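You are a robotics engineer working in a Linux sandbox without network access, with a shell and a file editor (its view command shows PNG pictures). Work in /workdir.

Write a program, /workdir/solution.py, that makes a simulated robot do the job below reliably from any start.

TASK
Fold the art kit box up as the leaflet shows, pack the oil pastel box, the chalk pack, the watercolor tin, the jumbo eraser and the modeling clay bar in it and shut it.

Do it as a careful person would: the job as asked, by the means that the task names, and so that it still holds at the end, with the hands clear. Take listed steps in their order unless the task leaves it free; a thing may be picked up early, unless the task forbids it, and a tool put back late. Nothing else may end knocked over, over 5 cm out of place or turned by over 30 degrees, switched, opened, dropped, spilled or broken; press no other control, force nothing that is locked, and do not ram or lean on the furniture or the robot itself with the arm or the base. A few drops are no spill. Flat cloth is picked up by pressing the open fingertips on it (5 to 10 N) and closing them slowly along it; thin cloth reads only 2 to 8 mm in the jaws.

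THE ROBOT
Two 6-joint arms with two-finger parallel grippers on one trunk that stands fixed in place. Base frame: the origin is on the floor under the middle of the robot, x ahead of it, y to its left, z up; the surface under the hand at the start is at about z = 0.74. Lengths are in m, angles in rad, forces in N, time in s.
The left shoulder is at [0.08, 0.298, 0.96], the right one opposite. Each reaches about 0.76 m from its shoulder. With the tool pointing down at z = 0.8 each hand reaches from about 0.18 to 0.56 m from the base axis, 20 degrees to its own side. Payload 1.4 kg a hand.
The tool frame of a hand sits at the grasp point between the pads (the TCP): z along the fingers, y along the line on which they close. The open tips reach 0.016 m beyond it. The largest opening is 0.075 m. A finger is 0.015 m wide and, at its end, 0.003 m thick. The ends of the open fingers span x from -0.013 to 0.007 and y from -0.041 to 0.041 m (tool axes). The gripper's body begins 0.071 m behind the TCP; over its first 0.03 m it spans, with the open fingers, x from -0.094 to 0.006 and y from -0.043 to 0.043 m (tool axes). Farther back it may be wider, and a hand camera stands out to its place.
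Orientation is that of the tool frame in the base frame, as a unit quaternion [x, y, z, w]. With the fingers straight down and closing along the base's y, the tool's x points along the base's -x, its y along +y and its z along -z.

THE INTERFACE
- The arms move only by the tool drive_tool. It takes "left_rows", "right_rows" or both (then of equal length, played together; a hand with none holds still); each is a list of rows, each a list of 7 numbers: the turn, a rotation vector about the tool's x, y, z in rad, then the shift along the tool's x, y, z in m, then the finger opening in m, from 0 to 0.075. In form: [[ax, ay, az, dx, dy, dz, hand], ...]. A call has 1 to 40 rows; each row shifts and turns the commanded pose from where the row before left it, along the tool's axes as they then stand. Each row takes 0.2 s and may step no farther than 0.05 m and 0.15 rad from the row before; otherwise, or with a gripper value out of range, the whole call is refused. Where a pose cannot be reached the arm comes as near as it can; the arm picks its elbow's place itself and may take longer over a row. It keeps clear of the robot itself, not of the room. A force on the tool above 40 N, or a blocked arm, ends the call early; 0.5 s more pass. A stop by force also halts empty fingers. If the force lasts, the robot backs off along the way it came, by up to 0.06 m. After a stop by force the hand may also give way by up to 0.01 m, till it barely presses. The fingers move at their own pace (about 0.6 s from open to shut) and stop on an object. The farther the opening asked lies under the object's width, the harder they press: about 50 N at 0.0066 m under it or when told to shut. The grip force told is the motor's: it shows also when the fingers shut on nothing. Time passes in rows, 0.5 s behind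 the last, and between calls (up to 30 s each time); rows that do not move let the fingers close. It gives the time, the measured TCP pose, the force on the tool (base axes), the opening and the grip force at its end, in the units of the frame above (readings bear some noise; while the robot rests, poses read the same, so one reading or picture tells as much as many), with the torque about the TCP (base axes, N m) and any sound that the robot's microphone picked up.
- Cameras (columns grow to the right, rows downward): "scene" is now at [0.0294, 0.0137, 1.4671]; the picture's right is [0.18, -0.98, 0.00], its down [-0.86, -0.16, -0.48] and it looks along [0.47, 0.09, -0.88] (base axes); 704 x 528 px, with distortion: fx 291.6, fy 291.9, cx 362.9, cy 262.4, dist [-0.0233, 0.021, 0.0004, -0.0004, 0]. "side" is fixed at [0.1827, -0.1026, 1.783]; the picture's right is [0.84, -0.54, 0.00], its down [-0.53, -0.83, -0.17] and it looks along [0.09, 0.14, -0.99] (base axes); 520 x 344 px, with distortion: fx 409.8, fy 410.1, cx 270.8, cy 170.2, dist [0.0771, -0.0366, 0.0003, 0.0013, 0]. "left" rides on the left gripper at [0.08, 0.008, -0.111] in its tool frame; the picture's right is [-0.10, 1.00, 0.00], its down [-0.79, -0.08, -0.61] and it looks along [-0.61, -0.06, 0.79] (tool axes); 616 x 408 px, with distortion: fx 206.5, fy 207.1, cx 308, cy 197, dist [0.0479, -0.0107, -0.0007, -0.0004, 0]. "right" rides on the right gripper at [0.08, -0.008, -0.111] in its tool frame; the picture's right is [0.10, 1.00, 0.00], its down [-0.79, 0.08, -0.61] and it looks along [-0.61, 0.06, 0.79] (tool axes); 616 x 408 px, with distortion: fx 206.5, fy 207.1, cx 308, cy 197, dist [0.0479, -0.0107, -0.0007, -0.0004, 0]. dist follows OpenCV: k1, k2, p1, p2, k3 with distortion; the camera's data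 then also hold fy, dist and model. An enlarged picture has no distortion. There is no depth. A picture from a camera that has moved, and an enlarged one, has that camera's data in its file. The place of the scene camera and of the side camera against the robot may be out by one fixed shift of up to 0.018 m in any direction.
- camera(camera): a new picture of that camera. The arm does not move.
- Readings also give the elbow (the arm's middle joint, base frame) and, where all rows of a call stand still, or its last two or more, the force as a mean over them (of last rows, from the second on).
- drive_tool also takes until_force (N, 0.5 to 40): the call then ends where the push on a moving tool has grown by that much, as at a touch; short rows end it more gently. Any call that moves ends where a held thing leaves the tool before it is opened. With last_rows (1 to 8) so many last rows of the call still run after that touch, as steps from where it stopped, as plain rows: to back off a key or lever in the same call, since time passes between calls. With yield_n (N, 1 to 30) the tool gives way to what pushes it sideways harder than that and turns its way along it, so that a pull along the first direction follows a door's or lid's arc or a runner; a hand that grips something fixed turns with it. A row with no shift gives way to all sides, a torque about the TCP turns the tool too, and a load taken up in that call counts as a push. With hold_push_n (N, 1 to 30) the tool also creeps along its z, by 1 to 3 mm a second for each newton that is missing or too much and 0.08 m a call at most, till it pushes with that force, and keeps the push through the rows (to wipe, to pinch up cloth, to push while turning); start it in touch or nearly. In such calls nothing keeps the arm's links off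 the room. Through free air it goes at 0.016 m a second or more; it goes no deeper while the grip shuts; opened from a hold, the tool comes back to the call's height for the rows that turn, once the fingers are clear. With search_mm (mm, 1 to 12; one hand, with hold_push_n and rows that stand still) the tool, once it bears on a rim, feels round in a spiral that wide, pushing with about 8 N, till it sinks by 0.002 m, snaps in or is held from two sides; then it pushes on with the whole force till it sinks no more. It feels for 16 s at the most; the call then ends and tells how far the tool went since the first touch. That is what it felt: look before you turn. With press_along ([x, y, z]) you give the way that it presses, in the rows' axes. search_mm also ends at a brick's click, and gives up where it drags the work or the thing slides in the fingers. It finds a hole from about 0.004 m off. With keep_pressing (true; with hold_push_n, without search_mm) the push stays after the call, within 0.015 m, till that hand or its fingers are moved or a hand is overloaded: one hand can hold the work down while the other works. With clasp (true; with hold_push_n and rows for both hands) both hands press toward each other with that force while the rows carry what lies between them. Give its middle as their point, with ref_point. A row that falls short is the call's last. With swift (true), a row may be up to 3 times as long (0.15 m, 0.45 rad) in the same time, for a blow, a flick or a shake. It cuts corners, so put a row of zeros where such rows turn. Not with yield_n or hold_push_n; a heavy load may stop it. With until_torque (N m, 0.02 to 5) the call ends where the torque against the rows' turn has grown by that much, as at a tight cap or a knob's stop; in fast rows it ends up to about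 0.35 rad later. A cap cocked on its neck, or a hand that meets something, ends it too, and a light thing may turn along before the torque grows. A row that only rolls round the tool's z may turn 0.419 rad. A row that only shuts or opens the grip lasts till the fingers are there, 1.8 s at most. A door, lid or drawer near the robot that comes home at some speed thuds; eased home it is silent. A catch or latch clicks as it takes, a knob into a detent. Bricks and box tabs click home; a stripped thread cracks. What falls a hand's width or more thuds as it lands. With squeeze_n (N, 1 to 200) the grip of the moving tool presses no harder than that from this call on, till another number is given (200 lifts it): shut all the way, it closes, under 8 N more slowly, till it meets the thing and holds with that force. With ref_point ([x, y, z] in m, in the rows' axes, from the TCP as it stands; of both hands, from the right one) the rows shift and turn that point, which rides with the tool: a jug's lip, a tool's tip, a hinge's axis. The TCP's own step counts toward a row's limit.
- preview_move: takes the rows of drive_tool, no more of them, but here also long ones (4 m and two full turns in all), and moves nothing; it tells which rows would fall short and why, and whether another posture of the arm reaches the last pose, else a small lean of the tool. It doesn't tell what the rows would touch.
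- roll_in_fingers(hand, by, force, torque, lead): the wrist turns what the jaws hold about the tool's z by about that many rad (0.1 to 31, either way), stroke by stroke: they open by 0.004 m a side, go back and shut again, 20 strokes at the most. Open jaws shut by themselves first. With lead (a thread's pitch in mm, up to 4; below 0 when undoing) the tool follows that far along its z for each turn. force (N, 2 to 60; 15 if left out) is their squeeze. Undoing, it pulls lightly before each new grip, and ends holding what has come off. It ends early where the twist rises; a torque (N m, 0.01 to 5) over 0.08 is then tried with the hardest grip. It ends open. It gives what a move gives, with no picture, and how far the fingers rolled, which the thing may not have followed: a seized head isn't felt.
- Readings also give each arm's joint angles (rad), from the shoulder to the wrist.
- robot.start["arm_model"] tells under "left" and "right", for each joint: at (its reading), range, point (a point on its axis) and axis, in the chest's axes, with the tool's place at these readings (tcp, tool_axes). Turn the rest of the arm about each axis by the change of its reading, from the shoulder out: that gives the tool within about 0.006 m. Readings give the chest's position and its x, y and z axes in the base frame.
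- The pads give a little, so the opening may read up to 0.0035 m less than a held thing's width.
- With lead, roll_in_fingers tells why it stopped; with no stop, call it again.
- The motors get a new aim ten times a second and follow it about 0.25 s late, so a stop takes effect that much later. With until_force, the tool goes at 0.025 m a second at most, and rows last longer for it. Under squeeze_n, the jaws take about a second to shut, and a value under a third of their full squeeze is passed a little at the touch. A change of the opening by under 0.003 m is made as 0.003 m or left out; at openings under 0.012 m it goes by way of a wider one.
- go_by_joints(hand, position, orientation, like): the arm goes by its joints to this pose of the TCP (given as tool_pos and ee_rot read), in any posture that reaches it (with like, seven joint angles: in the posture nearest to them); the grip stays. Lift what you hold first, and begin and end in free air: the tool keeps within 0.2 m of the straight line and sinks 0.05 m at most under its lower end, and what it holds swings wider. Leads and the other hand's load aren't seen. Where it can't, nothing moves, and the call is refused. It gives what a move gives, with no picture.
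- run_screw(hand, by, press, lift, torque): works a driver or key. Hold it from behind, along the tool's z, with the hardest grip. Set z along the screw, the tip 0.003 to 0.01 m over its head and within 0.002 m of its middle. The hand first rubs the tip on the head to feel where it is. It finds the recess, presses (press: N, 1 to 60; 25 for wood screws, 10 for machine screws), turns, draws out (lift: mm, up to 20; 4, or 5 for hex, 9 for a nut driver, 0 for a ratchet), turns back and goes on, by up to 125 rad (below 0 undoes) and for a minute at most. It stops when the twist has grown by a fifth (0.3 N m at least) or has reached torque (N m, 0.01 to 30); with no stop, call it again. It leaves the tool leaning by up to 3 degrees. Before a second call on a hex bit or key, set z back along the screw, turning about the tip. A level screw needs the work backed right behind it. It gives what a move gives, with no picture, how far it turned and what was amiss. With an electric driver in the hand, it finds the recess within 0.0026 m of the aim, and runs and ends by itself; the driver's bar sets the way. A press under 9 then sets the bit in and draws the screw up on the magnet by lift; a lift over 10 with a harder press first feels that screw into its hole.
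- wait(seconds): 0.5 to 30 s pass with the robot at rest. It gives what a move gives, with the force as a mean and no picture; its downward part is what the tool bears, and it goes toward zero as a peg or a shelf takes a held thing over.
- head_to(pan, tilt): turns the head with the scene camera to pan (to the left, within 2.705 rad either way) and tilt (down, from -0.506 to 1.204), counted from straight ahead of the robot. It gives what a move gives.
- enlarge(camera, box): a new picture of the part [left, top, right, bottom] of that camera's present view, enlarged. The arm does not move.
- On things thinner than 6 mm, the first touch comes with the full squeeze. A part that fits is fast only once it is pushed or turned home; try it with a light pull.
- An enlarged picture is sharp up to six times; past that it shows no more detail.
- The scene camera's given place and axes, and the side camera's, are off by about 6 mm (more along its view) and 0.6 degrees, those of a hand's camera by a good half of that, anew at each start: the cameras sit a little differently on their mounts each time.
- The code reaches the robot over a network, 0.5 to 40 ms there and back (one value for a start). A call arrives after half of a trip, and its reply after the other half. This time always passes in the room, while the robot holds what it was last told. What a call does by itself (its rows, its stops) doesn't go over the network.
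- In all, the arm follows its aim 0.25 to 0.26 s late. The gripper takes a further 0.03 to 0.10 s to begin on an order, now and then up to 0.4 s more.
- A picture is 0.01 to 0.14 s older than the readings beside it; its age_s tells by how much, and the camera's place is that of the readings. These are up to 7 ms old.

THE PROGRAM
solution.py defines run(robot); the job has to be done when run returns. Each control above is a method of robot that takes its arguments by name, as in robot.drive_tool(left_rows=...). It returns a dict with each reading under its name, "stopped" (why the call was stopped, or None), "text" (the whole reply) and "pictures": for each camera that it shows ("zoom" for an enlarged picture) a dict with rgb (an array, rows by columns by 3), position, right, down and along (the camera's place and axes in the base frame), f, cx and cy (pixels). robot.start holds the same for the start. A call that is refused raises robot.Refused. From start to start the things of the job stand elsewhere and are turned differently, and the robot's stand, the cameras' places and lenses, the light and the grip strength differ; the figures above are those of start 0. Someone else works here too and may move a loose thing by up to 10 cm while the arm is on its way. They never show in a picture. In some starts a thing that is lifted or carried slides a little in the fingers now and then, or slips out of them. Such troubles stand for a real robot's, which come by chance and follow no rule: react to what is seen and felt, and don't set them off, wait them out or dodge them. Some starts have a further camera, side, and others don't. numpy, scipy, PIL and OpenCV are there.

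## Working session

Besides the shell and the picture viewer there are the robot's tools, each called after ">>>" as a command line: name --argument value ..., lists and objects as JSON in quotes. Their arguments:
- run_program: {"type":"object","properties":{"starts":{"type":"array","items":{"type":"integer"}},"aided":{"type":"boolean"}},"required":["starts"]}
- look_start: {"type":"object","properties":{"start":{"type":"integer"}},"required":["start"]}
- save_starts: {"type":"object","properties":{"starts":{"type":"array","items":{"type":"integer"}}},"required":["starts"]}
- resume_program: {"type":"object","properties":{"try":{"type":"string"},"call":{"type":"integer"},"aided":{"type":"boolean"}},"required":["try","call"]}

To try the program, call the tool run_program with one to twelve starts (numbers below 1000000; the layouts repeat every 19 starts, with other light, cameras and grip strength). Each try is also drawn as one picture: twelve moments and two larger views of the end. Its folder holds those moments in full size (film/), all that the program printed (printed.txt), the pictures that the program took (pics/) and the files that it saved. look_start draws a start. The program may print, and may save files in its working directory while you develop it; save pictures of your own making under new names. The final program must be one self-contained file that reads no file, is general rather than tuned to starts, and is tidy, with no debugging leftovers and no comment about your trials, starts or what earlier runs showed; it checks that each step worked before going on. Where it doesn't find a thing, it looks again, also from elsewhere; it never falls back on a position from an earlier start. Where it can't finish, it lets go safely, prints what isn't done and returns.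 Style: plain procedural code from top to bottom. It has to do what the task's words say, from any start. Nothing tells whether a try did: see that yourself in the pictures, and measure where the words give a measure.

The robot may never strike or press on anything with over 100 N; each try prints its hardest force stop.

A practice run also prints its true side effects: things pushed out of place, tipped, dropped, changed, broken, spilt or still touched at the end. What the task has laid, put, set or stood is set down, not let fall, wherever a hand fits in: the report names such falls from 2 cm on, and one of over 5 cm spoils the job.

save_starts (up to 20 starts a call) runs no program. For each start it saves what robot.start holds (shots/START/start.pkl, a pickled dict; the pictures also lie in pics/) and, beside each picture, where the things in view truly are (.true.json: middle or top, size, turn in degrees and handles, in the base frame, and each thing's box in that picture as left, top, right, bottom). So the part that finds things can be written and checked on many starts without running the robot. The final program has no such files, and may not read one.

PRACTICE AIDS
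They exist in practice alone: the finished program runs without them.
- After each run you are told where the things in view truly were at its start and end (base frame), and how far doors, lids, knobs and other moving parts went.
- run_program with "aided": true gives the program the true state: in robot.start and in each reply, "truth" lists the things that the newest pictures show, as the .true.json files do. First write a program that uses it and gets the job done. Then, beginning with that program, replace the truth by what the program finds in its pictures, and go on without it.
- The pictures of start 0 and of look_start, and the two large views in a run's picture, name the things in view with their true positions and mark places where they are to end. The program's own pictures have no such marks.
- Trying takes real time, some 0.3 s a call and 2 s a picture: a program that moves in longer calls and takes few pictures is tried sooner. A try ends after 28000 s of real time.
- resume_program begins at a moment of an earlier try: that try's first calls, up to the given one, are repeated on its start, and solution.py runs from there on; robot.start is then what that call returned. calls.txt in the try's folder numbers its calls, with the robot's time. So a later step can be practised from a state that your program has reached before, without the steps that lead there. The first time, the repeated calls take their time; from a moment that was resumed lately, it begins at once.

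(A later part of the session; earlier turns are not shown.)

```bash
cd /workdir && cat src/a_arm.py src/b_box.py src/c_move.py
```

```text
import re
from contextlib import suppress

import cv2
import numpy as np
from scipy.ndimage import gaussian_filter, label, map_coordinates, maximum_filter, median_filter
from scipy.spatial import cKDTree
from scipy.spatial.distance import cdist
from scipy.spatial.transform import Rotation

# ---------------------------------------------------------------- the arms

HANDS = ('left', 'right')
OTHER = {'left': 'right', 'right': 'left'}
SIGN = {'left': np.array([-1, 1, 1, 1, -1, -1.]), 'right': np.ones(6)}
ROOT = {'left': np.array([0.06, 0.3, 0.96]), 'right': np.array([0.06, -0.3, 0.96])}
LOW = np.array([-2.583, -1.536, 0.035, -1.536, 0.035, -2.059])
HIGH = np.array([3.019, 2.059, 3.054, 1.536, 3.107, 2.059])
WRIST_TO_TCP = np.array([0.044, 0, 0.1663])
STIFFNESS = np.array([80, 80, 80, 10, 10.5, 10])            # of the joints' drives, N m / rad
FLEX = np.radians([0.05, 0.05, 0.06, 0.4, 0.4, 0.4])        # give beyond the encoders, rad / N m
SAG = np.radians([0, 0.1, 0.1, 0.5, 0, 0])                  # the same under the arm's own weight
LAG = np.radians([0.32, 0.8, 0.55, 0.45, 0.45, 0.42])       # by which friction holds a joint back
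TIP = np.array([0.001, 0, 0.016])                           # end of the shut fingers, tool axes
TABLE = 0.74
U, V, Z = np.eye(3)

# Balls that fill an arm: link (0 tool, 1 wrist, 2 forearm, 3 upper arm), middle and radius in mm, and
# 1 if there is a mirrored twin, 2 if both ride on the fingers.
BALLS = np.array([
    (0, 4, 4, 14, 5, 2), (0, 3, 2, -15, 6, 2), (0, 6, 6, -35, 9, 2), (0, -33, -1, -32, 11, 2),
    (0, -55, 1, -43, 10, 2), (0, -77, 4, -54, 8, 2), (0, -68, 47, -70, 8, 1), (0, -22, 48, -69, 7, 1),
    (0, -99, 7, -65, 6, 2), (0, 8, 19, -59, 5, 2), (0, -91, 44, -70, 7, 1), (0, -45, 51, -70, 10, 1),
    (0, 0, 46, -67, 5, 1), (0, -44, 0, -100, 26, 0), (0, -46, 0, -159, 36, 0), (0, 92, 0, -122, 17, 0),
    (0, 52, 0, -113, 15, 0), (1, -2, 0, 14, 53, 0), (1, 14, 0, 68, 29, 0), (1, -74, 0, 85, 30, 0),
    (1, -68, 0, 53, 36, 0), (1, -84, 19, 79, 18, 1), (1, -40, 17, 99, 18, 1), (1, -39, 14, 23, 22, 1),
    (2, -68, 18, 228, 35, 1), (2, -58, 0, 180, 40, 0), (2, -60, 0, 120, 37, 0), (2, -58, 0, 60, 40, 0),
    (2, -40, 0, 5, 48, 0), (2, -2, 0, 6, 70, 0), (3, 0, 0, 170, 62, 0), (3, 0, 0, 110, 58, 0),
    (3, 0, 0, 55, 55, 0), (3, 0, 0, 0, 55, 0)], float)
MIRROR = np.r_[np.ones(len(BALLS)), -np.ones((BALLS[:, 5] > 0).sum())]
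BALLS = np.r_[BALLS, BALLS[BALLS[:, 5] > 0]]
RADII = BALLS[:, 4] / 1000


def turn(axis, angle):
    """Rotation matrices about a coordinate axis (0, 1 or 2)."""
    c, s = np.cos(angle), np.sin(angle)
    i, j = (axis + 1) % 3, (axis + 2) % 3
    R = np.zeros(np.shape(angle) + (3, 3))
    R[..., axis, axis] = 1
    R[..., i, i] = R[..., j, j] = c
    R[..., i, j], R[..., j, i] = -s, s
    return R


def pose(R, p):
    T = np.zeros(np.broadcast_shapes(np.shape(R)[:-2], np.shape(p)[:-1]) + (4, 4))
    T[..., :3, :3], T[..., :3, 3], T[..., 3, 3] = R, p, 1
    return T


def carry(T, p):
    """Points p, given in the frame T, in the frame that T is given in."""
    return (T[..., :3, :3] @ np.asarray(p, float)[..., None])[..., 0] + T[..., :3, 3]


def unit(v):
    return np.asarray(v, float) / np.linalg.norm(v, axis=-1, keepdims=True)


def swing(degrees, start, toward=Z):
    """The direction `start`, turned by so many degrees toward another, square to it."""
    a = np.radians(degrees)
    return np.cos(a) * np.asarray(start, float) + np.sin(a) * np.asarray(toward, float)


def heading(degrees):
    return swing(degrees, U, V)


def axes(z, x):
    """Tool axes with the fingers along z and x as near to the given one as can be."""
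    z = unit(z)
    y = unit(np.cross(z, x))
    return np.stack([np.cross(y, z), y, np.broadcast_to(z, y.shape)], -1)


def chain(hand, q):
    """For joint angles q: a point on each joint's axis, the axes, and the tool's pose."""
    a = q * SIGN[hand]
    R1 = turn(2, a[..., 0])
    R2 = R1 @ turn(1, a[..., 1])
    R3 = R2 @ turn(1, a[..., 2])
    R4 = R3 @ turn(1, a[..., 3])
    R5 = R4 @ turn(0, SIGN[hand][4] * (q[..., 4] - np.pi / 2))
    R6 = R5 @ turn(2, a[..., 5])
    shoulder = ROOT[hand] + R1 @ [0.02, 0, 0]
    elbow = shoulder + R2 @ [0, 0, 0.264]
    bend = elbow + R3 @ [-0.06, 0, 0.245]
    wrist = bend + R4 @ [0, 0, 0.074]
    points = np.stack([ROOT[hand] + 0 * wrist, shoulder, elbow, bend, wrist, wrist], -2)
    lines = np.stack([R1[..., 2], R1[..., 1], R1[..., 1], R1[..., 1], R4[..., 0], R5[..., 2]], -2)
    return points, lines * SIGN[hand][:, None], pose(R6, wrist + R6 @ WRIST_TO_TCP)


def tool_at(hand, q):
    return chain(hand, q)[2]


def joints_for(hand, T):
    """Joint angles, elbow up, for tool poses T; the arm is straight where it cannot reach."""
    R = T[..., :3, :3]
    w = T[..., :3, 3] - R @ WRIST_TO_TCP - ROOT[hand]
    yaw = np.arctan2(w[..., 1], w[..., 0])
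    M = turn(2, -yaw) @ R
    pitch = np.arctan2(M[..., 0, 2], M[..., 2, 2]) % (2 * np.pi)
    r = np.hypot(w[..., 0], w[..., 1]) - 0.02 - 0.074 * np.sin(pitch)
    z = w[..., 2] - 0.074 * np.cos(pitch)
    upper, fore = 0.264, np.hypot(0.245, 0.06)
    b = np.arccos(np.clip((r * r + z * z - upper ** 2 - fore ** 2) / (2 * upper * fore), -1, 1))
    q2 = np.arctan2(r, z) - np.arctan2(fore * np.sin(b), upper + fore * np.cos(b))
    q3 = b + np.arctan2(0.06, 0.245)
    q = np.stack([yaw, q2, q3, pitch - q2 - q3, -np.arcsin(np.clip(M[..., 1, 2], -1, 1)),
                  np.arctan2(M[..., 1, 0], M[..., 1, 1])], -1)
    return q * SIGN[hand] + [0, 0, 0, 0, np.pi / 2, 0]


def margin(q):
    """How far (rad) the joints are from their limits and from a straight arm."""
    return np.minimum(np.minimum(q - LOW, HIGH - q).min(-1), (q[..., 2] - 0.39) / 2)


def weight_torques(hand, q):
    points, lines, T = chain(hand, q)
    middles = np.stack([(points[..., k, :] + points[..., k + 1, :]) / 2 for k in (1, 2, 3, 4)]
                       + [carry(T, [-0.044, 0, -0.09])], -2)
    masses = np.array([1.24, 0.85, 0.46, 0.35, 0.65]) * (np.arange(6)[:, None] <= np.arange(1, 6))
    moments = np.cross(middles[..., None, :, :] - points[..., None, :], -9.81 * Z)
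    return np.einsum('jk,...jki,...ji->...j', masses, moments, lines)


def push_torques(hand, q, at, load):
    """Joint torques for a force at the tool point `at` and a moment (six numbers)."""
    points, lines, T = chain(hand, q)
    arms = np.cross(lines, carry(T, at)[..., None, :] - points)
    return (np.concatenate([arms, lines], -1) * load[..., None, :]).sum(-1)


def balls(hand, q, opening):
    """Middles of the balls that fill the arm."""
    points, _, T = chain(hand, q)
    R1, pitch = turn(2, SIGN[hand][0] * q[..., 0]), np.cumsum(q[..., 1:4], -1)
    links = np.stack([T] + [pose(R1 @ turn(1, pitch[..., k - 1]), points[..., k, :]) for k in (3, 2, 1)], -3)
    c = np.broadcast_to(BALLS[:, 1:4] / 1000, q.shape[:-1] + (len(BALLS), 3)).copy()
    c[..., 1] = (c[..., 1] + (BALLS[:, 5] == 2) * np.asarray(opening)[..., None] / 2) * MIRROR
    return carry(links[..., BALLS[:, 0].astype(int), :, :], c)


def trunk_gap(c):
    """Room between an arm's balls and the robot's own stand, and between its hand and its upper arm."""
    dx, dz = c[..., 0] - 0.172, c[..., 2] - 0.872
    stand = np.where((dx > 0) & (dz > 0), np.hypot(dx, dz), np.maximum(dx, dz))
    hand, upper = BALLS[:, 0] < 2, BALLS[:, 0] == 3
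    folded = np.linalg.norm(c[..., hand, None, :] - c[..., None, upper, :], axis=-1).min(-1) - 0.04
    return np.minimum((stand - RADII)[..., ~upper].min(-1), (folded - RADII[hand]).min(-1))


def arm_gap(a, b):
    """Room between each arm posture in a and all of the other arm's postures in b."""
    d = cdist(a.reshape(-1, 3), b.reshape(-1, 3)) - np.tile(RADII, len(b))
    return (d.min(1).reshape(len(a), -1) - RADII).min(1) + 0.008


# ---------------------------------------------------------------- the box
# Box frame: origin under the middle of the floor, u along the front wall and away from the robot,
# v toward the front wall, z up. Lengths in this frame are in mm.

CARD = 3.0
SIDE_U, FRONT_V, EAR_V, WALL = 111.2, 91.6, 88.2, 53.1


def mirrored(half):
    return half + [(-u, v) for u, v in half[::-1]]


def blank():
    """Panels of the flat blank: name -> (parent, point on the crease, way out from it, outline)."""
    panels = {
        'floor': (None, (0, 0), U, mirrored([(111.2, -91.6), (111.2, 91.6)])),
        'front': ('floor', (0, 91.6), V, mirrored([(112, 91.6), (112, 144.7)])),
        'top': ('front', (0, 144.7), V, mirrored([(108.5, 144.7), (108.5, 151.1)])),
        'inner': ('top', (0, 151.1), V, mirrored([(108.3, 151.1), (105.5, 201.3), (78, 201.3), (76.5, 204.3),
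                                                  (45.5, 204.3), (44, 201.3)])),
        'back': ('floor', (0, -91.6), -V, mirrored([(111, -144.8), (111, -91.6)])),
        'lid': ('back', (0, -144.8), -V, mirrored([(107, -317.5), (107, -144.8)])),
        'flap': ('lid', (0, -317.5), -V, mirrored([(90.3, -361.7), (102, -317.5)]))}
    for side, s in (('far', 1), ('near', -1)):
        wall = [(111.2, -88.2), (163.8, -88.2), (163.8, 88.2), (111.2, 88.2)]
        wing = [(107, -310), (151.5, -293), (151.5, -200), (139, -177), (127, -161), (117, -154), (107, -151)]
        ear = [(114.5, 88.2), (162.3, 88.2), (162.3, 127), (152, 147.5), (114.5, 147.5)]
        panels[side] = ('floor', (s * 111.2, 0), s * U, [(s * u, v) for u, v in wall])
        panels[side + ' wing'] = ('lid', (s * 107, 0), s * U, [(s * u, v) for u, v in wing])
        for end, e in (('front', 1), ('back', -1)):
            panels[f'{side} {end}'] = (side, (0, e * 88.2), e * V, [(s * u, e * v) for u, v in ear])
    return panels


PANELS = blank()


def panel_frames(angles):
    """For crease angles in degrees: where each panel has gone from the flat blank, in the box frame."""
    frames = {}
    for name, (parent, point, out, _) in PANELS.items():
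        R = turn(int(out[0] != 0), np.radians(angles.get(name, 0)) * (out[1] - out[0]))
        hinge = np.array([*point, CARD / 2])
        frames[name] = frames[parent] @ pose(R, hinge - R @ hinge) if parent else np.eye(4)
    return frames


def inside(outline, points):
    a = np.array(outline, float)
    b = np.roll(a, -1, 0)
    u, v = points[..., :1], points[..., 1:2]
    spans = (a[:, 1] > v) != (b[:, 1] > v)
    cut = a[:, 0] + (v - a[:, 1]) * (b[:, 0] - a[:, 0]) / (b[:, 1] - a[:, 1] + 1e-9)
    return (spans & (u < cut)).sum(-1) % 2 == 1


def panel_points(name, step=8):
    a = np.array(PANELS[name][3], float)
    grid = np.mgrid[a[:, 0].min() + 1:a[:, 0].max():step, a[:, 1].min() + 1:a[:, 1].max():step].reshape(2, -1).T
    rim = [np.linspace(p, q, int(np.linalg.norm(q - p) / step) + 2) for p, q in zip(a, np.roll(a, -1, 0))]
    flat = np.concatenate([grid[inside(a, grid)], *rim])
    return np.c_[flat, np.full(len(flat), CARD / 2)]


PANEL_POINTS = {name: panel_points(name) for name in PANELS}



def blank_map():
    """Which panel covers each square millimetre of the flat blank, or -1."""
    grid = np.mgrid[-400:400, -400:400].transpose(1, 2, 0) + 0.5
    return np.max([np.where(inside(panel[3], grid), k, -1) for k, panel in enumerate(PANELS.values())], 0)


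BLANK_MAP = blank_map()


def panel_at(points):
    cell = np.clip(points[..., :2] + 400, 0, 799).astype(int)
    return BLANK_MAP[cell[..., 0], cell[..., 1]]


def rim_points(step=5):
    """Points on the panels' outlines: place, outward direction, panel, and the panel beyond (-1 at a cut edge)."""
    rows = []
    for k, (_, _, _, outline) in enumerate(PANELS.values()):
        a = np.array(outline, float)
        for p, q in zip(a, np.roll(a, -1, 0)):
            count, out = int(np.linalg.norm(q - p) / step), unit([q[1] - p[1], p[0] - q[0]])
            out = -out if inside(a, (p + q) / 2 + out) else out
            rows += [(*(p + (i + 0.5) / count * (q - p)), CARD / 2, *out, 0, k) for i in range(count)]
    rows = np.array(rows)
    return rows[:, :3], rows[:, 3:6], rows[:, 6].astype(int), panel_at(rows[:, :3] + 1.2 * rows[:, 3:6])


RIM, RIM_OUT, RIM_PANEL, RIM_BEYOND = rim_points()

# ---------------------------------------------------------------- moving
# A stop on a hand's way is a dict: the tool's true pose T, the opening w, and the force f that
# the tool point `at` is to exert there. The soft joints are told so much beyond it as that takes.

class Trouble(Exception):
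    """A step did not go as it should."""


class NoPosture(Trouble):
    """The arms cannot get there."""


S = {}      # what is known: the robot, its last readings and commands, the box, the calibration


def stop(point, R, w=0, force=(0, 0, 0), finger=0, other=(0, 0, 0)):
    """The fingertip at a point (box frame); finger: +1 or -1 for the pad of one finger, 0 for the middle.
    `other` is the force that the other finger exerts."""
    at = TIP + finger * w / 2000 * V
    T = pose(R, np.asarray(point, float) / 1000 - R @ at)
    load = np.array([np.add(force, other), np.cross(-finger * w / 1000 * R[:, 1], other)])
    return dict(T=S['box'] @ T, w=w / 1000, f=(load @ S['box'][:3, :3].T).ravel(), at=at)


def stacked(path):
    return {k: np.array([p[k] for p in path]) for k in ('T', 'w', 'f', 'at')}


def joint_error(hand, q):
    """By how much the joints truly stand beyond their readings."""
    return S['offset'][hand] + S['sag'][hand] * weight_torques(hand, q)


def joints_told(hand, p):
    q = joints_for(hand, p['T'])
    return q - joint_error(hand, q) + push_torques(hand, q, p['at'], p['f']) * (1 / STIFFNESS + FLEX)


def read_pose(hand):
    r = S['reading']
    return pose(Rotation.from_quat(r[hand + '_ee_rot']).as_matrix(), r[hand + '_tool_pos'])


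def joints_under_load(hand):
    """The joints' readings, less what they give under the push of the tool."""
    q = joints_for(hand, read_pose(hand))
    return q - FLEX * STIFFNESS * (joints_for(hand, S['told'][hand]) - q - LAG * S['slip'][hand])


def true_pose(hand):
    q = joints_under_load(hand)
    return tool_at(hand, q + joint_error(hand, q))


def in_box(points):
    return carry(np.linalg.inv(S['box']), points) * 1000


def in_room(points):
    return carry(S['box'], np.asarray(points, float) / 1000)


def fingertip(hand):
    return in_box(carry(true_pose(hand), S['aim'][hand]['at']))


def start_from_reading(hand):
    S['told'][hand] = read_pose(hand)
    S['slip'][hand] = np.zeros(6)
    w = S['aim'][hand]['w'] if hand in S['aim'] else min(S['reading'][hand + '_gripper_width'], 0.075)
    S['aim'][hand] = dict(T=true_pose(hand), w=w, f=np.zeros(6), at=TIP)


def call(name, **arguments):
    try:
        reply = getattr(S['robot'], name)(**arguments)
    except S['robot'].Refused as refusal:
        raise Trouble(f'{name} was refused: {refusal}')
    if 'left_tool_pos' in reply:
        S['reading'] = reply
    return reply


def distance(A, B):
    return np.linalg.norm(A[:3, 3] - B[:3, 3]), Rotation.from_matrix(A[:3, :3].T @ B[:3, :3]).magnitude()


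def between(A, B, t):
    spin = Rotation.from_matrix(A[:3, :3].T @ B[:3, :3]).as_rotvec()
    return pose(A[:3, :3] @ Rotation.from_rotvec(t * spin).as_matrix(), A[:3, 3] + t * (B[:3, 3] - A[:3, 3]))


def blend(a, b, t):
    p = {k: a[k] + (b[k] - a[k]) * t for k in ('w', 'f', 'at')}
    p['T'] = between(a['T'], b['T'], t)
    p['T'][:3, 3] += (1 - t) * carry(a['T'], a['at']) + t * carry(b['T'], b['at']) - carry(p['T'], p['at'])
    return p


def rows_for(poses, openings, start):
    steps = np.linalg.inv(np.array([start] + poses[:-1])) @ np.array(poses)
    spins = Rotation.from_matrix(steps[:, :3, :3]).as_rotvec()
    return np.c_[spins, steps[:, :3, 3], np.clip(openings, 0, 0.075)].tolist()


def play(states, holding, options):
    """Drive through these states (hand -> told pose, aim, friction) in rows of the allowed size."""
    rows, before = [], S['told']
    for state in states:
        splits = int(max(max(np.array(distance(before[h], state[h][0])) / [0.0495, 0.149]) for h in state)) + 1
        rows += [{h: (between(before[h], told, k / splits), aim, slip) for h, (told, aim, slip) in state.items()}
                 for k in range(1, splits + 1)]
        before = {h: state[h][0] for h in state}
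    for first in range(0, len(rows), 40):
        part = rows[first:first + 40]
        arguments = {h + '_rows': rows_for([row[h][0] for row in part], [row[h][1]['w'] for row in part],
                                           S['told'][h]) for h in part[0]}
        answer = S['robot'].preview_move(**arguments)['text']
        if 'fall short' in answer:
            raise Trouble('no way for the arms: ' + answer[:200])
        stopped = call('drive_tool', **arguments, **options)['stopped']
        done = re.search(r'row (\d+)', stopped or '')
        done = min(int(done[1]), len(part)) if done else len(part)
        for h in part[0]:
            S['told'][h], S['aim'][h], S['slip'][h] = part[done - 1][h]
        if stopped:
            idle = {h: (S['told'][h], S['aim'][h], S['slip'][h]) for h in HANDS}
            for h in HANDS:
                start_from_reading(h)
            if holding or 'left the tool' not in stopped:
                raise Trouble(stopped)
            return play([idle | row for row in rows[first + done:]] or [idle], holding, options)


def go(paths, step=30, rest=0, holding=False, **options):
    """Play the hands' paths (hand -> list of stops) together, so many mm a row at most."""
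    aim, slip = ({h: S[k][h] for h in paths} for k in ('aim', 'slip'))
    states = []
    for i in range(max(len(path) for path in paths.values())):
        begin, end = dict(aim), {h: path[min(i, len(path) - 1)] for h, path in paths.items()}
        parts = max(np.ceil(max(np.array([*distance(begin[h]['T'], end[h]['T']),
                                          np.linalg.norm(begin[h]['f'] - end[h]['f'])])
                                / [step / 1000, 0.125, 3])) for h in paths)
        for t in np.arange(1, max(parts, 1) + 1) / max(parts, 1):
            states.append({})
            for h in paths:
                p = blend(begin[h], end[h], t)
                moved = joints_for(h, p['T']) - joints_for(h, aim[h]['T'])
                aim[h], slip[h] = p, np.clip(slip[h] + moved / 0.002, -1, 1)
                q = joints_told(h, p) + LAG * slip[h]
                if min(margin(q), margin(joints_for(h, p['T']))) < 0.005:
                    raise Trouble(f'the {h} hand cannot reach')
                states[-1][h] = tool_at(h, q), p, slip[h]
    play(states + states[-1:] * rest, holding, options)


def move(hand, *path, **options):
    go({hand: path}, **options)


def raised(p, mm, w=None):
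    """The same stop, higher and with no push."""
    return dict(p, T=pose(np.eye(3), mm / 1000 * Z) @ p['T'], f=np.zeros(6), w=p['w'] if w is None else w / 1000)


def parked(hand):
    """Out of the scene camera's way, with the hand's camera on the box."""
    s = 1 if hand == 'left' else -1
    R = axes([0.3, -0.22 * s, -0.8], heading(180 - 30 * s))
    return dict(T=pose(R, [0.33, 0.4 * s - 0.1, TABLE + 0.28]), w=0, f=np.zeros(6), at=TIP)


def aloft(hand, p, height):
    """The stop raised to this height at least, as near to that as the joints allow."""
    p = raised(p, 1000 * max(height - carry(p['T'], TIP)[2], 0))
    q = np.clip(joints_for(hand, p['T']), LOW + [0.1, 0.1, 0.5, 0.1, 0.1, 0.05], HIGH - [0.1, 0.1, 0.1, 0.1, 0.1, 0.05])
    return dict(p, T=tool_at(hand, q))


def flight(hand, start, goal, height, count):
    """Up to a safe height, across by the joints, and down to the goal."""
    up, over = aloft(hand, start, height), aloft(hand, goal, height)
    q = np.linspace(joints_for(hand, up['T']), joints_for(hand, over['T']), count + 1)[1:]
    return [up] + [aloft(hand, dict(over, T=T), height) for T in tool_at(hand, q)] + [goal]


def least_gap(starts, paths):
    """Least room between the arms while they play these paths together."""
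    count, c = max(len(path) for path in paths.values()), {}
    for h in HANDS:
        path = [starts[h]] + paths.get(h, [])
        p = stacked(path + path[-1:] * (count + 1 - len(path)))
        q = joints_told(h, p)
        c[h] = balls(h, np.linspace(q[:-1], q[1:], 4)[1:], np.maximum(p['w'][:-1], p['w'][1:]))
    apart = np.linalg.norm(c['left'][..., None, :] - c['right'][..., None, :, :], axis=-1)
    return (apart - RADII - RADII[:, None]).min() + 0.008


def travel(goals):
    """Take hands (hand -> stop) through free air: together if there is room, else one after the other."""
    height = in_room([0, 0, max(120, 45 + max(carry(frame, PANEL_POINTS[name])[:, 2].max()
                                              for name, frame in panel_frames(S['angles']).items()))])[2]
    orders = [[goals]]
    for h in goals:
        mine, others = {h: goals[h]}, {k: goals[k] for k in goals if k != h}
        orders += [[mine, others], [{h: parked(h)}, others, mine]]
    rated = []
    for order in orders:
        now, legs, gap = dict(S['aim']), [], 1
        for leg in filter(None, order):
            turns = max(np.abs(joints_for(h, now[h]['T']) - joints_for(h, leg[h]['T'])).max() for h in leg)
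            legs.append({h: flight(h, now[h], leg[h], height, int(turns / 0.1) + 1) for h in leg})
            gap = min(gap, least_gap(now, legs[-1]))
            now.update(leg)
        rated.append((min(gap, 0.02) - 0.001 * len(legs), legs))
    for paths in max(rated, key=lambda way: way[0])[1]:
        go(paths, step=45)


def park():
    """Take both hands to their parking places; where the way is barred, straight up and then by the joints."""
    try:
        travel({h: parked(h) for h in HANDS})
    except Trouble:
        for hand in HANDS * 2:
            here, goal = read_pose(hand), parked(hand)['T']
            if distance(here, goal)[0] > 0.03:
                with suppress(Trouble):
                    lift = np.clip(TABLE + 0.2 - here[2, 3], 0, 0.15) * here[2, :3]
                    call('drive_tool', **{hand + '_rows': [[0, 0, 0, *lift / 6, S['aim'][hand]['w']]] * 6})
                    call('go_by_joints', hand=hand, position=goal[:3, 3].tolist(), like=np.insert(joints_for(hand, goal), 2, 0).tolist(),
                         orientation=Rotation.from_matrix(goal[:3, :3]).as_quat().tolist())
                start_from_reading(hand)
        travel({h: parked(h) for h in HANDS})


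def let_go():
    """Take the push off each hand that is down, open it a little and draw it back."""
    for hand in HANDS:
        loose = raised(S['aim'][hand], 0, max(1000 * S['aim'][hand]['w'], S['reading'][hand + '_gripper_width'] * 1000 + 8))
        loose['w'] = min(loose['w'], 0.075)
        if distance(loose['T'], parked(hand)['T'])[0] > 0.03:
            for away in (raised(dict(loose, T=loose['T'] @ pose(np.eye(3), -0.045 * Z)), 10), raised(loose, 30)):
                with suppress(Trouble):
                    move(hand, loose, loose, away, step=15, squeeze_n=200)
                    break


# ---------------------------------------------------------------- choosing postures

def whim(*shape):
    """Added to the costs of ways and places, so that after a failure another one is tried."""
    return S['failures'] * S['dice'].random(shape)


def leaflet_gap(points):
    """How far these points lie in front of the leaflet, which leans back from its foot, or beside it."""
    x, y, z = np.moveaxis(carry(np.linalg.inv(S['leaflet']), points), -1, 0)
    return np.maximum(0.4 * z - x, np.abs(y) - S['leaflet width'] / 2)


def room_around(c):
    """Room between an arm's balls and the stand or the leaflet."""
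    return np.minimum(trunk_gap(c), (leaflet_gap(c) - RADII).min(-1) + 0.01)


def box_cloud(*states, names=PANELS):
    """These panels where they stand off the table, in each set of crease angles, for distance queries."""
    points = [carry(frame, PANEL_POINTS[name]) for angles in states
              for name, frame in panel_frames(angles).items() if name in names]
    points = np.concatenate(points)
    return cKDTree(in_room(np.r_[points[points[:, 2] > 8], [[0, 0, 2000]]]))


def overreach(hand, q):
    """How far the tool is told to go (q[1:]) beyond where it is (q[0]); by too much, the arm counts as blocked."""
    places = tool_at(hand, q)[..., :3, 3]
    return np.linalg.norm(places[1:] - places[0], axis=-1).max(0)


def holds(hand, spots, force, cloud):
    """Ways to press the shut fingers on one of these spots (u, v, z, cost), the best first."""
    tilts = [-Z] + [swing(t, -Z, heading(a)) for t in (8, 16, 24, 32, 40) for a in range(0, 360, 30)]
    R = np.array([axes(z, heading(a)) for z in tilts for a in range(0, 360, 20)])
    R, spot = np.tile(R, (len(spots), 1, 1)), np.repeat(np.array(spots, float), len(R), 0)
    p = dict(T=S['box'] @ pose(R, spot[:, :3] / 1000 - R @ TIP), f=np.r_[S['box'][:3, :3] @ force, 0, 0, 0], at=TIP)
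    q = np.array([joints_for(hand, p['T']), joints_told(hand, p), joints_told(hand, dict(p, f=p['f'] * np.r_[Z, Z]))])
    room, beyond = margin(q).min(0), overreach(hand, q)
    cost = spot[:, 3] + 10 * beyond + 5 * np.maximum(0.25 - room, 0) + whim(len(room)) / 3
    good = np.flatnonzero((room > 0.1) & (beyond < 0.1))
    good = good[np.argsort(cost[good])]
    c = balls(hand, q[:2, good], 0)
    over_table = (c[0, :, :, 2] - RADII)[:, BALLS[:, 3] != 14].min(1) - S['box'][2, 3]
    off_box = (cloud.query(c[0], distance_upper_bound=0.1)[0] - RADII).min(1)
    free = (np.minimum(room_around(c[0]), trunk_gap(c[1])) > 0.02) & (over_table > 0.015) & (off_box > 0.012)
    return dict(R=R[good[free]], spot=spot[good[free], :3], cost=cost[good[free]], balls=c[:, free])


def reachable(ways):
    """Those of the ways (cost, hand, stops by stage) that the arm can go, the best first, with the arm's balls."""
    rated = []
    for cost, hand, stops in ways:
        p = stacked([p for stage in stops.values() for p in stage])
        q = np.array([joints_for(hand, p['T']), joints_told(hand, p)])
        room = margin(q).min()
        if room > 0.03:
            c = balls(hand, q, p['w'])
            gap = min(room_around(c[0]).min(), trunk_gap(c[1]).min())
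            cost += 10 * max(0.15 - room, 0) + 100 * max(0.015 - gap, 0) + 80 * max(overreach(hand, q).max() - 0.095, 0)
            rated += [(cost + whim(), hand, stops, c)] * int(gap > 0.005)
    if not rated:
        raise NoPosture('no posture found')
    return sorted(rated, key=lambda way: way[0])


def choose(ways, spots, force, cloud):
    """Of these ways the best one, with a hold of the other hand that keeps clear."""
    best, options = (np.inf,), {}
    for cost, hand, tag, c in reachable(ways)[:40]:
        if hand not in options:
            options[hand] = holds(OTHER[hand], spots, force, cloud)
        hold = options[hand]
        for first in range(0, min(len(hold['cost']), 3000), 300):
            part = slice(first, first + 300)
            if cost + hold['cost'][first] > best[0]:
                break
            gap = np.minimum(arm_gap(hold['balls'][0, part], c[0]), arm_gap(hold['balls'][1, part], c[1]))
            total = cost + hold['cost'][part] + 100 * np.maximum(0.022 - gap, 0) + 1e3 * (gap < 0.01)
            k = total.argmin()
            if total[k] < best[0]:
                best = (total[k], hand, tag, hold['spot'][first + k], hold['R'][first + k], gap[k])
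    if best[0] > 1e3:
        raise NoPosture('no posture found')
    return best
```

```bash
cd /workdir && cat src/d_see.py src/g_main.py src/x12.py src/x8.py
```

```text
# ---------------------------------------------------------------- seeing
# A view is an enlarged picture with the true pose of its camera ('eye'). The box is found in views by
# laying its edges over them. What is fitted is a row of numbers; several rows are tried at once.

CREASES = list(PANELS)[1:]
LATCHED = dict.fromkeys(('far', 'near', 'far front', 'near front', 'front'), 90) | dict(top=82, inner=97)


def nudge(x):
    """Poses for rows of six numbers: a turn in degrees and a shift in mm."""
    R = Rotation.from_rotvec(np.radians(x[..., :3]).reshape(-1, 3)).as_matrix()
    return pose(R.reshape(x.shape[:-1] + (3, 3)), x[..., 3:] / 1000)


def slid(T, x):
    """The pose T, slid over the table by rows of three numbers: u and v in mm and a turn in degrees."""
    return T @ pose(turn(2, np.radians(x[..., 2])), x[..., :3] * [0.001, 0.001, 0])


def grid(*ranges):
    return np.stack(np.meshgrid(*ranges, indexing='ij'), -1).reshape(-1, len(ranges))


def span(reach, step):
    return np.arange(-reach, reach + step / 2, step)


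def camera_pose(picture):
    R = Rotation.from_matrix(np.column_stack([picture[k] for k in ('right', 'down', 'along')]))
    return pose(R.as_matrix(), picture['position'])


def pixels(view, points, eye):
    """Where points of the room lie in a view, as column and row."""
    rays = carry(np.linalg.inv(eye), points)
    return rays[..., :2] / np.maximum(rays[..., 2:], 0.01) * view['f'] + [view['cx'], view['cy']]


def take_view(camera, points):
    """A picture of the part of a camera's field that holds these points of the room."""
    whole = S['lens'][camera]
    eye = true_pose(camera) @ S['mount'][camera] if camera in HANDS else S['mount'][camera]
    size, spots = whole['size'], pixels(whole, points, eye)
    low = np.clip(spots.min(0) - 8, 0, size * 0.8)
    high = np.clip(spots.max(0) + 8, low + size * 0.2, size)
    view = dict(call('enlarge', camera=camera, box=[int(n) for n in (*low, *high)])['pictures']['zoom'], camera=camera, eye=eye)
    view['light'] = np.log(view['rgb'].mean(2, dtype=np.float32) + 20)
    view['scale'] = view['f'] / np.linalg.norm(np.mean(points, 0) - eye[:3, 3]) / 1000      # pixels for a mm
    if camera in HANDS:
        view['joints'] = joints_under_load(camera)
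    return view


def in_picture(view, spots):
    """Which of these pixels are in the view and not hidden by the camera's own gripper."""
    x, y = np.moveaxis((spots - [view['cx'], view['cy']]) / view['f'], -1, 0)
    free = (np.abs(x) > np.minimum(0.2 + y, 0.65)) | (view['camera'] not in HANDS)
    return free & ((spots > 3) & (spots < np.array(view['light'].shape[::-1]) - 3)).all(-1)


def sample(image, spots):
    x, y = np.moveaxis(np.clip(spots - 0.5, 0, np.array(image.shape[::-1]) - 1), -1, 0)
    return map_coordinates(image, [y, x], order=1)


def frames_for(angles):
    """The panels' frames, stacked, for rows of crease angles."""
    frames = panel_frames(dict(zip(CREASES, np.moveaxis(angles, -1, 0))))
    return np.stack(np.broadcast_arrays(*frames.values()), -3)


def eye_over_panels(box, frames, eye):
    """The camera's place against each panel, as if that lay flat in the blank."""
    return carry(np.linalg.inv(frames), 1000 * carry(np.linalg.inv(box), eye[..., :3, 3])[..., None, :])


def rim_in_sight(box, frames, eye, chosen):
    """Which of the chosen rim points are seen on the box's outline, and which on a cut edge before another panel."""
    eyes = eye_over_panels(box, frames, eye) - CARD / 2 * Z
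    inner = eyes[..., 2] > 0
    own, beyond = RIM_PANEL[chosen], RIM_BEYOND[chosen]
    seen, backed = (beyond < 0) | (inner[..., own] != inner[..., beyond]), False
    points = carry(frames[..., own, :, :], RIM[chosen])
    for k in range(len(PANELS)):
        flat = (points - frames[..., k, None, :3, 3]) @ frames[..., k, :3, :3] - CARD / 2 * Z
        e = eyes[..., k, None, :]
        share = flat[..., 2] / (flat[..., 2] - e[..., 2] + 1e-9)
        in_line = (own != k) & (beyond != k) & (share < 1) & (panel_at(flat + share[..., None] * (e - flat)) == k)
        seen, backed = seen & ~(in_line & (share > 0.003)), backed | in_line & (share < -0.003)
    return seen & ~backed, seen & backed & (beyond < 0)


def rim_pixels(view, box, frames, eye, chosen):
    """Where the chosen rim points lie in a view, on the faces toward the camera, and the way out across the edge."""
    own = RIM_PANEL[chosen]
    inner = eye_over_panels(box, frames, eye)[..., own, 2:] > CARD / 2
    face = RIM[chosen] + np.where(inner, 0.5, -0.5) * CARD * Z
    eye = (np.linalg.inv(box) @ eye)[..., None, :, :]
    spots, ahead = (pixels(view, carry(frames[..., own, :, :], p) / 1000, eye)
                    for p in (face, face + np.cross(Z, RIM_OUT[chosen])))
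    return spots, unit((ahead - spots)[..., ::-1] * [-1, 1] + 1e-9) * np.where(inner, 1, -1)


def contrast(view, spots, ways, blur):
    """How well (1 at most) the picture gets darker across these edge points, within about `blur` mm."""
    sigma = max(blur * view['scale'], 0.8)
    if blur not in view:
        view[blur] = cv2.GaussianBlur(view['light'], (0, 0), sigma * 0.7)
    step = sample(view[blur], spots - sigma * ways) - sample(view[blur], spots + sigma * ways)
    return np.clip(step / 0.25, -0.4, 1)


def streak(view, spots, ways, blur):
    """How well (1 at most) a line of any shade runs through these points, within about `blur` mm."""
    shades = [sample(view['light'], spots + k * max(blur, 3) * view['scale'] * ways) for k in np.linspace(-1, 1, 7)]
    return np.minimum(np.abs(np.diff(shades, axis=0)).sum(0) / 0.6, 1)


def support(view, box, angles, eye, blur, chosen):
    """How well a view bears out each of these boxes, sets of angles or camera poses."""
    frames = frames_for(angles)
    outer, inner = rim_in_sight(box.reshape(-1, 4, 4).mean(0), frames, eye.reshape(-1, 4, 4).mean(0), chosen)
    ever = (outer | inner).reshape(-1, len(chosen)).any(0)
    spots, ways = rim_pixels(view, box, frames, eye, chosen[ever])
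    marks = (contrast(view, spots, ways, blur) - 0.3) * outer[..., ever]
    if inner.any():
        marks += (streak(view, spots, ways, blur) - 0.4) * inner[..., ever]
    return (marks * in_picture(view, spots)).sum(-1)


def best_of(rows, score):
    return rows[np.concatenate([score(part) for part in np.array_split(rows, len(rows) // 1000 + 1)]).argmax()]


def edge_misses(view, spots, ways, reach):
    """How far (pixels) beyond these points the picture's edge lies, and whether there is one within `reach` mm."""
    reach = max(reach * view['scale'], 2)
    steps = np.linspace(-reach, reach, 33)
    drop = sum(side * sample(view['light'], spots[:, None] + (steps[:, None] - side * 0.8) * ways[:, None]
                             + aside * ways[:, None, ::-1] * [1, -1]) for side in (1, -1) for aside in (-1.5, 0, 1.5)) / 3
    best = (np.minimum(drop, 0.3 + drop / 3) * np.exp(-(steps / reach) ** 2)).argmax(1)
    weight = np.maximum(drop, 0) ** 2 * (np.abs(steps - steps[best, None]) < 1.2)
    return weight @ steps / (weight.sum(1) + 1e-9), drop[np.arange(len(best)), best] > 0.05


def settle(views, model, x, mean, spread, reaches):
    """Change x till the edges of model(x) = (box, angles, eyes) lie on those in the views."""
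    for reach in reaches:
        box, angles, eyes = model(x + np.r_[[0 * x], np.diag(spread) / 100])
        frames, slopes, misses = frames_for(angles), [], []
        for view, eye in zip(views, eyes):
            seen = np.flatnonzero(rim_in_sight(box[0], frames.reshape(-1, len(PANELS), 4, 4)[0], eye[0], np.arange(len(RIM)))[0])
            spots, ways = rim_pixels(view, box, frames, eye, seen)
            miss, found = edge_misses(view, spots[0], ways[0], reach)
            found &= in_picture(view, spots[0])
            slopes.append(100 * ((spots[1:] - spots[0]) * ways[0]).sum(-1).T[found] / view['scale'])
            misses.append(miss[found] / view['scale'])
        slopes, misses, change = np.concatenate(slopes), np.concatenate(misses), 0 * x
        for tolerance in np.array([1, 0.5, 0.25, 0.2]) * reach:
            weighted = slopes.T / (1 + ((misses - slopes @ change) / tolerance) ** 2) / 4
            change = np.linalg.solve(weighted @ slopes + np.eye(len(x)), weighted @ misses + (mean - x) / spread)
        x = x + change * spread
    return x


def box_points(*states):
    """Points of the room that the box spans, as it stands and with these other angles."""
    return in_room(np.concatenate([carry(frames_for(angle_row(**state))[RIM_PANEL], RIM) for state in ({}, *states)]))


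def angle_row(**other):
    return np.array([(S['angles'] | other)[name] for name in CREASES], float)


def table_view():
    return take_view('scene', grid([0.17, 0.75], [-0.62, 0.42], [S['box'][2, 3]]))


def search_box(views, reach, degrees, names=()):
    """Look for the box within so many mm and degrees of where it was; what hangs on these creases counts less."""
    shaken = frames_for(angle_row() + 10 * np.isin(CREASES, names)) - frames_for(angle_row())
    unsure = np.abs(shaken).max((1, 2))[RIM_PANEL] > 0
    for blur, every, rows in ((9, 4, grid(span(reach, 12), span(reach, 12), span(degrees, 4))),
                              (3, 2, grid(span(12, 3), span(12, 3), span(4, 1)))):
        chosen = np.flatnonzero(np.arange(len(RIM)) % (every * (1 + 3 * unsure)) == 0)
        S['box'] = slid(S['box'], best_of(rows, lambda x: sum(
            support(v, slid(S['box'], x), angle_row(), v['eye'], blur, chosen) for v in views)))


def search_angles(views, names):
    """Try these creases through their ranges, a few at a time, with a liking for the angles that are expected."""
    lid = grid(np.arange(0, 100, 6.), np.arange(0, 196, 3.))
    groups = {('front', 'top', 'inner'): np.r_[grid(np.arange(0, 71, 5.), np.arange(0, 91, 10.), [2]), [[90, 82, 97]]],
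              ('back', 'lid'): (lid @ [[1, -1], [0, 1]])[np.abs(lid[:, 1] - lid[:, 0] - 47) < 54]}
    groups |= {(name,): grid(np.arange(-44, 112, 4.)) for name in CREASES if not any(name in group for group in groups)}
    for group in [group for group in groups if set(group) & set(names)]:
        now = angle_row()
        rows = np.tile(now, (len(groups[group]) + 1, 1))
        rows[1:, [CREASES.index(name) for name in group]] = groups[group]
        every = 1 + int(np.log10(len(rows)) - 1)
        best = best_of(rows, lambda rows: -np.abs(rows - now).sum(1) / 10 + every * sum(
            support(v, S['box'], rows, v['eye'], 1 + 1.5 * every, np.arange(0, len(RIM), every)) for v in views))
        S['angles'] = S['angles'] | dict(zip(CREASES, best))


def refine_box(views, names):
    """Fit the box's place and angles closely, and the hand cameras' poses with them, which are returned."""
    def model(x):
        return slid(S['box'], x), x[:, 3:17], [view['eye'] @ nudge(x[:, 17 + 6 * k:23 + 6 * k]) for k, view in enumerate(views)]

    mean = np.r_[0, 0, 0, angle_row(), np.zeros(6 * len(views))]
    creases = np.where(np.isin(CREASES, names), 4, np.where(np.abs(angle_row()) < 0.5, 0.05, 1))
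    spread = np.r_[10, 10, 3, creases, [0.05] * 3, [0.3] * 3, ([0.2] * 3 + [1.2] * 3) * len(HANDS)]
    box, angles, eyes = model(settle(views, model, mean, mean, spread, (7, 5, 3.5, 2.5))[None])
    S['box'], S['angles'] = box[0], S['angles'] | dict(zip(CREASES, angles[0]))
    return [eye[0] for eye in eyes]


def match(views, eyes):
    """The share of the box's outline along which the views show a change of colour."""
    frames, found = frames_for(angle_row()), []
    for view, eye in zip(views, eyes):
        outline = np.flatnonzero(rim_in_sight(S['box'], frames, eye, np.arange(len(RIM)))[0])
        spots, ways = rim_pixels(view, S['box'], frames, eye, outline)
        sigma = max(2 * view['scale'], 0.8)
        colours = cv2.split(cv2.GaussianBlur(np.log(view['rgb'].astype(np.float32) + 20), (0, 0), 0.7 * sigma))
        steps = [sample(colour, spots - sigma * ways) - sample(colour, spots + sigma * ways) for colour in colours]
        found += list(np.abs(steps).max(0)[in_picture(view, spots)] > 0.09)
    return sum(found) / max(len(found), 250)


def locate(views, names, shifted):
    """Find the box in the views of the head and of the parked hands."""
    if shifted:
        search_box(views, 24, 8, names)
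    search_angles(views, names)
    eyes = refine_box(views, names)
    skew = {view['camera']: S['skew'][view['camera']] @ np.linalg.inv(view['eye']) @ eye for view, eye in zip(views[1:], eyes[1:])}
    return dict(match=match(views, eyes), box=S['box'], angles=S['angles'], skew=skew)


def box_views(points):
    views = [take_view(camera, np.r_[points - 0.02, points + 0.02]) for camera in ('scene', *HANDS)]
    return views[:1] + [dict(view, eye=view['eye'] @ S['skew'][view['camera']]) for view in views[1:]]


def look(names=(), expected={}):
    """From the parked hands and the head, see where the box is and how far these creases are folded.
    It is sought where and as it should be, then all over the table."""
    park()
    fixed = LATCHED if S['angles']['inner'] > 80 else {}
    box, old, views = S['box'], S['angles'] | fixed, box_views(box_points(expected))
    fits = []
    for angles, reach in [(old | expected, 24), (old | expected, 0), (old | expected, 144)] + [(old, 144)] * bool(expected):
        S.update(box=box, angles=angles)
        if reach > 100:
            search_box([table_view(), *views[1:]], reach, 44, names)
            moved = distance(S['box'], box)[0] > 0.02
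            fit = locate(box_views(box_points(old, expected)) if moved else views, [name for name in CREASES if name not in fixed], True)
        else:
            fit = locate(views, names, reach > 0)
        fits.append((fit['match'] - 0.04 * (reach > 100), fit))
        if fits[-1][0] > 0.86:
            break
    rating, fit = max(fits, key=lambda fit: fit[0])
    S.update(fit if rating > 0.7 else dict(box=box, angles=old))
    if rating <= 0.7:
        raise Trouble('the box is not to be seen')


def find_leaflet(view):
    """The leaflet's foot is the straight line beyond the blank that is bright behind and dark in front."""
    def steps(rows, ys):
        foot = carry(slid(S['box'], rows)[:, None], grid([0], ys, [0.005]))
        spots = pixels(view, foot, view['eye'])
        return contrast(view, spots, np.array([0, 1]), 6) * in_picture(view, spots) * (panel_at(in_box(foot + 0.008 * U)) < 0)

    turned = np.degrees(np.arctan2(S['box'][1, 0], S['box'][0, 0]))
    rows = grid(np.arange(130, 400, 3.), [0], span(40, 2))
    rows = np.c_[heading(rows[:, 2:] - turned)[:, :2] * rows[:, :1], rows[:, 2] - turned]
    row = best_of(rows, lambda rows: steps(rows, span(0.25, 0.01)).sum(1))
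    ys = span(0.5, 0.01)
    runs = label(median_filter(steps(row[None], ys)[0], 9) > 0.3)[0]
    ys = ys[runs == np.bincount(runs, runs > 0).argmax()]
    S['leaflet'], S['leaflet width'] = slid(S['box'], row) @ pose(np.eye(3), ys.mean() * V), np.ptp(ys) + 0.02


# ---------------------------------------------------------------- calibrating

def view_stops(hand, tips, points, count):
    """Unlike postures, with the fingertips at one of these places, from which a hand's camera sees the points."""
    tilts = [-Z] + [swing(t, -Z, heading(a)) for t in (18, 36) for a in range(0, 360, 45)]
    R = np.array([axes(z, heading(a)) for z in tilts for a in range(0, 360, 30)])
    T = pose(R, tips[:, None] - R @ TIP).reshape(-1, 4, 4)
    q = joints_for(hand, T)
    c = balls(hand, q, 0)
    rays = carry(np.linalg.inv(T @ S['mount'][hand])[:, None], points)
    x, y = np.moveaxis(rays[..., :2] / np.maximum(rays[..., 2:], 0.01), -1, 0)
    sight = ((np.abs(x) < 1.4) & (y > -0.9) & (np.abs(x) > 0.2 + y) & (y < 0.4)).mean(1)
    sight *= (margin(q) > 0.12) & (room_around(c) > 0.045) & (c[..., 2] - RADII > TABLE + 0.07).all(1)
    good = sight >= min(0.45, sight.max())
    T, q = T[good], q[good] * [3, 3, 2, 2, 2, 1]
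    apart, chosen = cdist(q, q), [sight[good].argmax()]
    while len(chosen) < count:
        chosen.append(apart[chosen].min(0).argmax())
    return [dict(parked(hand), T=T[k]) for k in sorted(chosen, key=lambda k: q[k, 5])]


def fit_calibration(views):
    """Find the joints' errors, the cameras' mounts and the blank's place from these views of the flat blank."""
    def model(x):
        arms = dict(zip(HANDS, np.moveaxis(x[:, 9:45].reshape(-1, 2, 3, 6), 0, 2)))
        mounts = {h: S['mount'][h] @ nudge(arms[h][2]) for h in HANDS} | {'scene': S['mount']['scene'] @ nudge(x[:, 3:9])}
        eyes = []
        for k, view in enumerate(views):
            eye, h = mounts[view['camera']], view['camera']
            if h in HANDS:
                q = view['joints']
                eye = tool_at(h, q + np.radians(arms[h][0] + arms[h][1] * weight_torques(h, q))) @ eye
            eyes.append(eye @ nudge(x[:, 45 + 6 * k:51 + 6 * k]))
        return slid(S['box'], x), angle_row(), eyes

    mean = np.r_[np.zeros(9), np.tile(np.r_[np.zeros(6), np.degrees(SAG), np.zeros(6)], 2), np.zeros(6 * len(views))]
    arm = [2] * 6 + [0.01, 0.05, 0.05, 0.15, 0.15, 0.1] + [0.35] * 3 + [3] * 3
    spread = np.r_[30, 30, 3, [0.6] * 3, [12] * 3, arm, arm, ([0.06] * 3 + [0.3] * 3) * len(views)]
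    x, tries = mean.copy(), grid(span(10, 1.25), span(10, 1.25), span(5, 2.5), [0], [0], span(20, 20))
    for k, eye in enumerate(model(mean[None])[2]):
        if views[k]['camera'] in HANDS:
            x[45 + 6 * k:51 + 6 * k] = best_of(tries, lambda rows: support(
                views[k], S['box'], angle_row(), eye @ nudge(rows), 5, np.arange(0, len(RIM), 3)))
    x = settle(views, model, x, mean, spread, (12, 12, 8, 6, 4, 3, 2.5, 2.5))
    box, _, eyes = model(x[None])
    S['box'], S['mount']['scene'] = box[0], S['mount']['scene'] @ nudge(x[3:9])
    for h, (offset, sag, mount) in zip(HANDS, x[9:45].reshape(2, 3, 6)):
        S['offset'][h], S['sag'][h], S['mount'][h] = np.radians(offset), np.radians(sag), S['mount'][h] @ nudge(mount)
    return x, eyes


def calibrate():
    """Find the flat blank and the leaflet, and learn from the blank how the arms and cameras truly stand."""
    park()
    call('head_to', pan=-0.15, tilt=1.12)
    S['mount']['scene'] = camera_pose(call('camera', camera='scene')['pictures']['scene'])
    for _ in range(3):
        table = table_view()
        search_box([table], 240, 60)
        find_leaflet(table)
        views = [take_view(camera, box_points()) for camera in ('scene', *HANDS)]
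        for hand in HANDS:
            for p in view_stops(hand, in_room(grid([-100, 0, 90], [-220, -110, 0, 110], [90, 150])), box_points()[RIM_BEYOND < 0][::8], 9):
                travel({hand: p})
                views.append(take_view(hand, box_points()))
            travel({hand: parked(hand)})
        before, table = S['box'], table_view()
        search_box([table], 144, 44)
        if np.all(np.array(distance(before, S['box'])) < [0.007, 0.04]):
            break
    S['dev'] = fit_calibration(views)[0]
    find_leaflet(dict(table, eye=S['mount']['scene']))
    for h in HANDS:
        S['aim'][h]['T'] = true_pose(h)


def begin(robot):
    S.update(robot=robot, reading=robot.start, told={}, aim={}, slip={}, box=pose(np.eye(3), [0.42, -0.12, TABLE]),
             angles=dict.fromkeys(PANELS, 0), offset=dict.fromkeys(HANDS, np.zeros(6)), sag=dict.fromkeys(HANDS, SAG),
             floor=dict.fromkeys(HANDS, 0), skew=dict.fromkeys(HANDS, np.eye(4)), supplies={}, packed=set(), missed=set(), failures=0, dice=np.random.default_rng(0))
    S['lens'] = {camera: dict(f=p['f'], cx=p['cx'], cy=p['cy'], size=np.array(p['rgb'].shape[1::-1]))
                 for camera, p in robot.start['pictures'].items()}
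    S['mount'] = {h: np.linalg.inv(read_pose(h)) @ camera_pose(robot.start['pictures'][h]) for h in HANDS}
    for h in HANDS:
        start_from_reading(h)


# ---------------------------------------------------------------- the job

FOLDING_PLACE, PACKING_PLACE = (0.405, -0.1, -8), (0.42, -0.08, -26)      # where the arms reach best: x, y, degrees


def fold(least, planner, place):
    """Work on these creases till each is seen to keep its least angle."""
    moves = 0
    for _ in range(8 + 3 * len(least)):
        names = [name for name in least if S['angles'][name] < least[name]]
        if not names:
            return
        before, moved, expected, goal = S['angles'], ['back', 'lid'] * int(S['angles']['lid'] > 9), {}, None
        try:
            plan, goal = best_plan(planner, names, place, moves)
            print('==', S['reading']['time'], names[0], 'move' if goal is not None else plan['after'])
            if goal is None:
                moved += list(plan['after'])
                plan['action'](**plan)
                expected = plan['after']
            else:
                move_box(goal)
        except Trouble as trouble:
            print('trouble:', trouble)
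            let_go()
        look(moved, expected)
        moves = 0 if goal is None else moves + 1
        if any(S['angles'][name] > before[name] + 3 for name in expected):
            S['failures'] = 0
        elif moves != 1:
            S['failures'] += 1
    if any(S['angles'][name] < least[name] for name in least):
        raise Trouble('could not fold: ' + ', '.join(least))


def pack_supplies():
    """Pack what is not yet in the box, the things within reach first, till all are seen inside."""
    for _ in range(12):
        seen = find_supplies(set(SUPPLIES) - S['packed'], True) | find_supplies(S['packed'], False)
        S['packed'] = S['packed'] - set(seen) | set(filter(lies_in_box, seen))
        loose = [name for name in SUPPLIES if name not in S['packed']]
        print('==', S['reading']['time'], 'loose', loose)
        if not loose:
            return
        before, out_of_reach = len(S['packed']), []
        try:
            for name in filter(seen.__contains__, sorted(loose, key=S['missed'].__contains__)):
                try:
                    pack(name)
                except NoPosture:
                    out_of_reach.append(name)
            if out_of_reach:
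                draw_in(min(out_of_reach, key=lambda name: abs(S['supplies'][name][0, 3] - 0.4)))
        except Trouble as trouble:
            print('trouble:', trouble)
            let_go()
        S['failures'] = 0 if len(S['packed']) > before else S['failures'] + 0.5
        look()
    raise Trouble('could not pack: ' + ', '.join(loose))


def job():
    if 'first x' not in S:
        calibrate()
        S['first x'] = S['box'][0, 3]
        find_supplies(SUPPLIES, False)
    for k, stage in enumerate((
        lambda: fold({'far': 76, 'near': 76}, plan_side, FOLDING_PLACE),
        lambda: fold({'far front': 55, 'near back': 55, 'near front': 55, 'far back': 55}, plan_ear, FOLDING_PLACE),
        lambda: fold({'inner': 80}, plan_front, FOLDING_PLACE),
        lambda: fold({'back': 13}, plan_back, FOLDING_PLACE),
        lambda: fold({'back': 34}, plan_back, PACKING_PLACE),
        lambda: fold({'far wing': 84, 'near wing': 84}, plan_wing, PACKING_PLACE),
        lambda: fold({'flap': 88}, plan_flap, PACKING_PLACE),
        pack_supplies,
        lambda: fold({'lid': 80}, plan_shut, PACKING_PLACE))):
        if k >= S.get('stage', 0):
            S['stage'] = k
            stage()
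def main():
    S['angles'] |= {'back': 42, 'lid': 20, 'near wing': 69}
    look(('back', 'lid', 'near wing'))
    fold({'far wing': 84, 'near wing': 84}, plan_wing, PACKING_PLACE)
    fold({'flap': 88}, plan_flap, PACKING_PLACE)
    plan = plan_shut('lid'); plan['action'](**plan); look(list(plan['after']), plan['after'])
    call('wait', seconds=20); call('camera', camera='scene'); st('end', [])
CRUTCH = 0
def main():
    job()
    call('wait', seconds=30); look(('back',))
```

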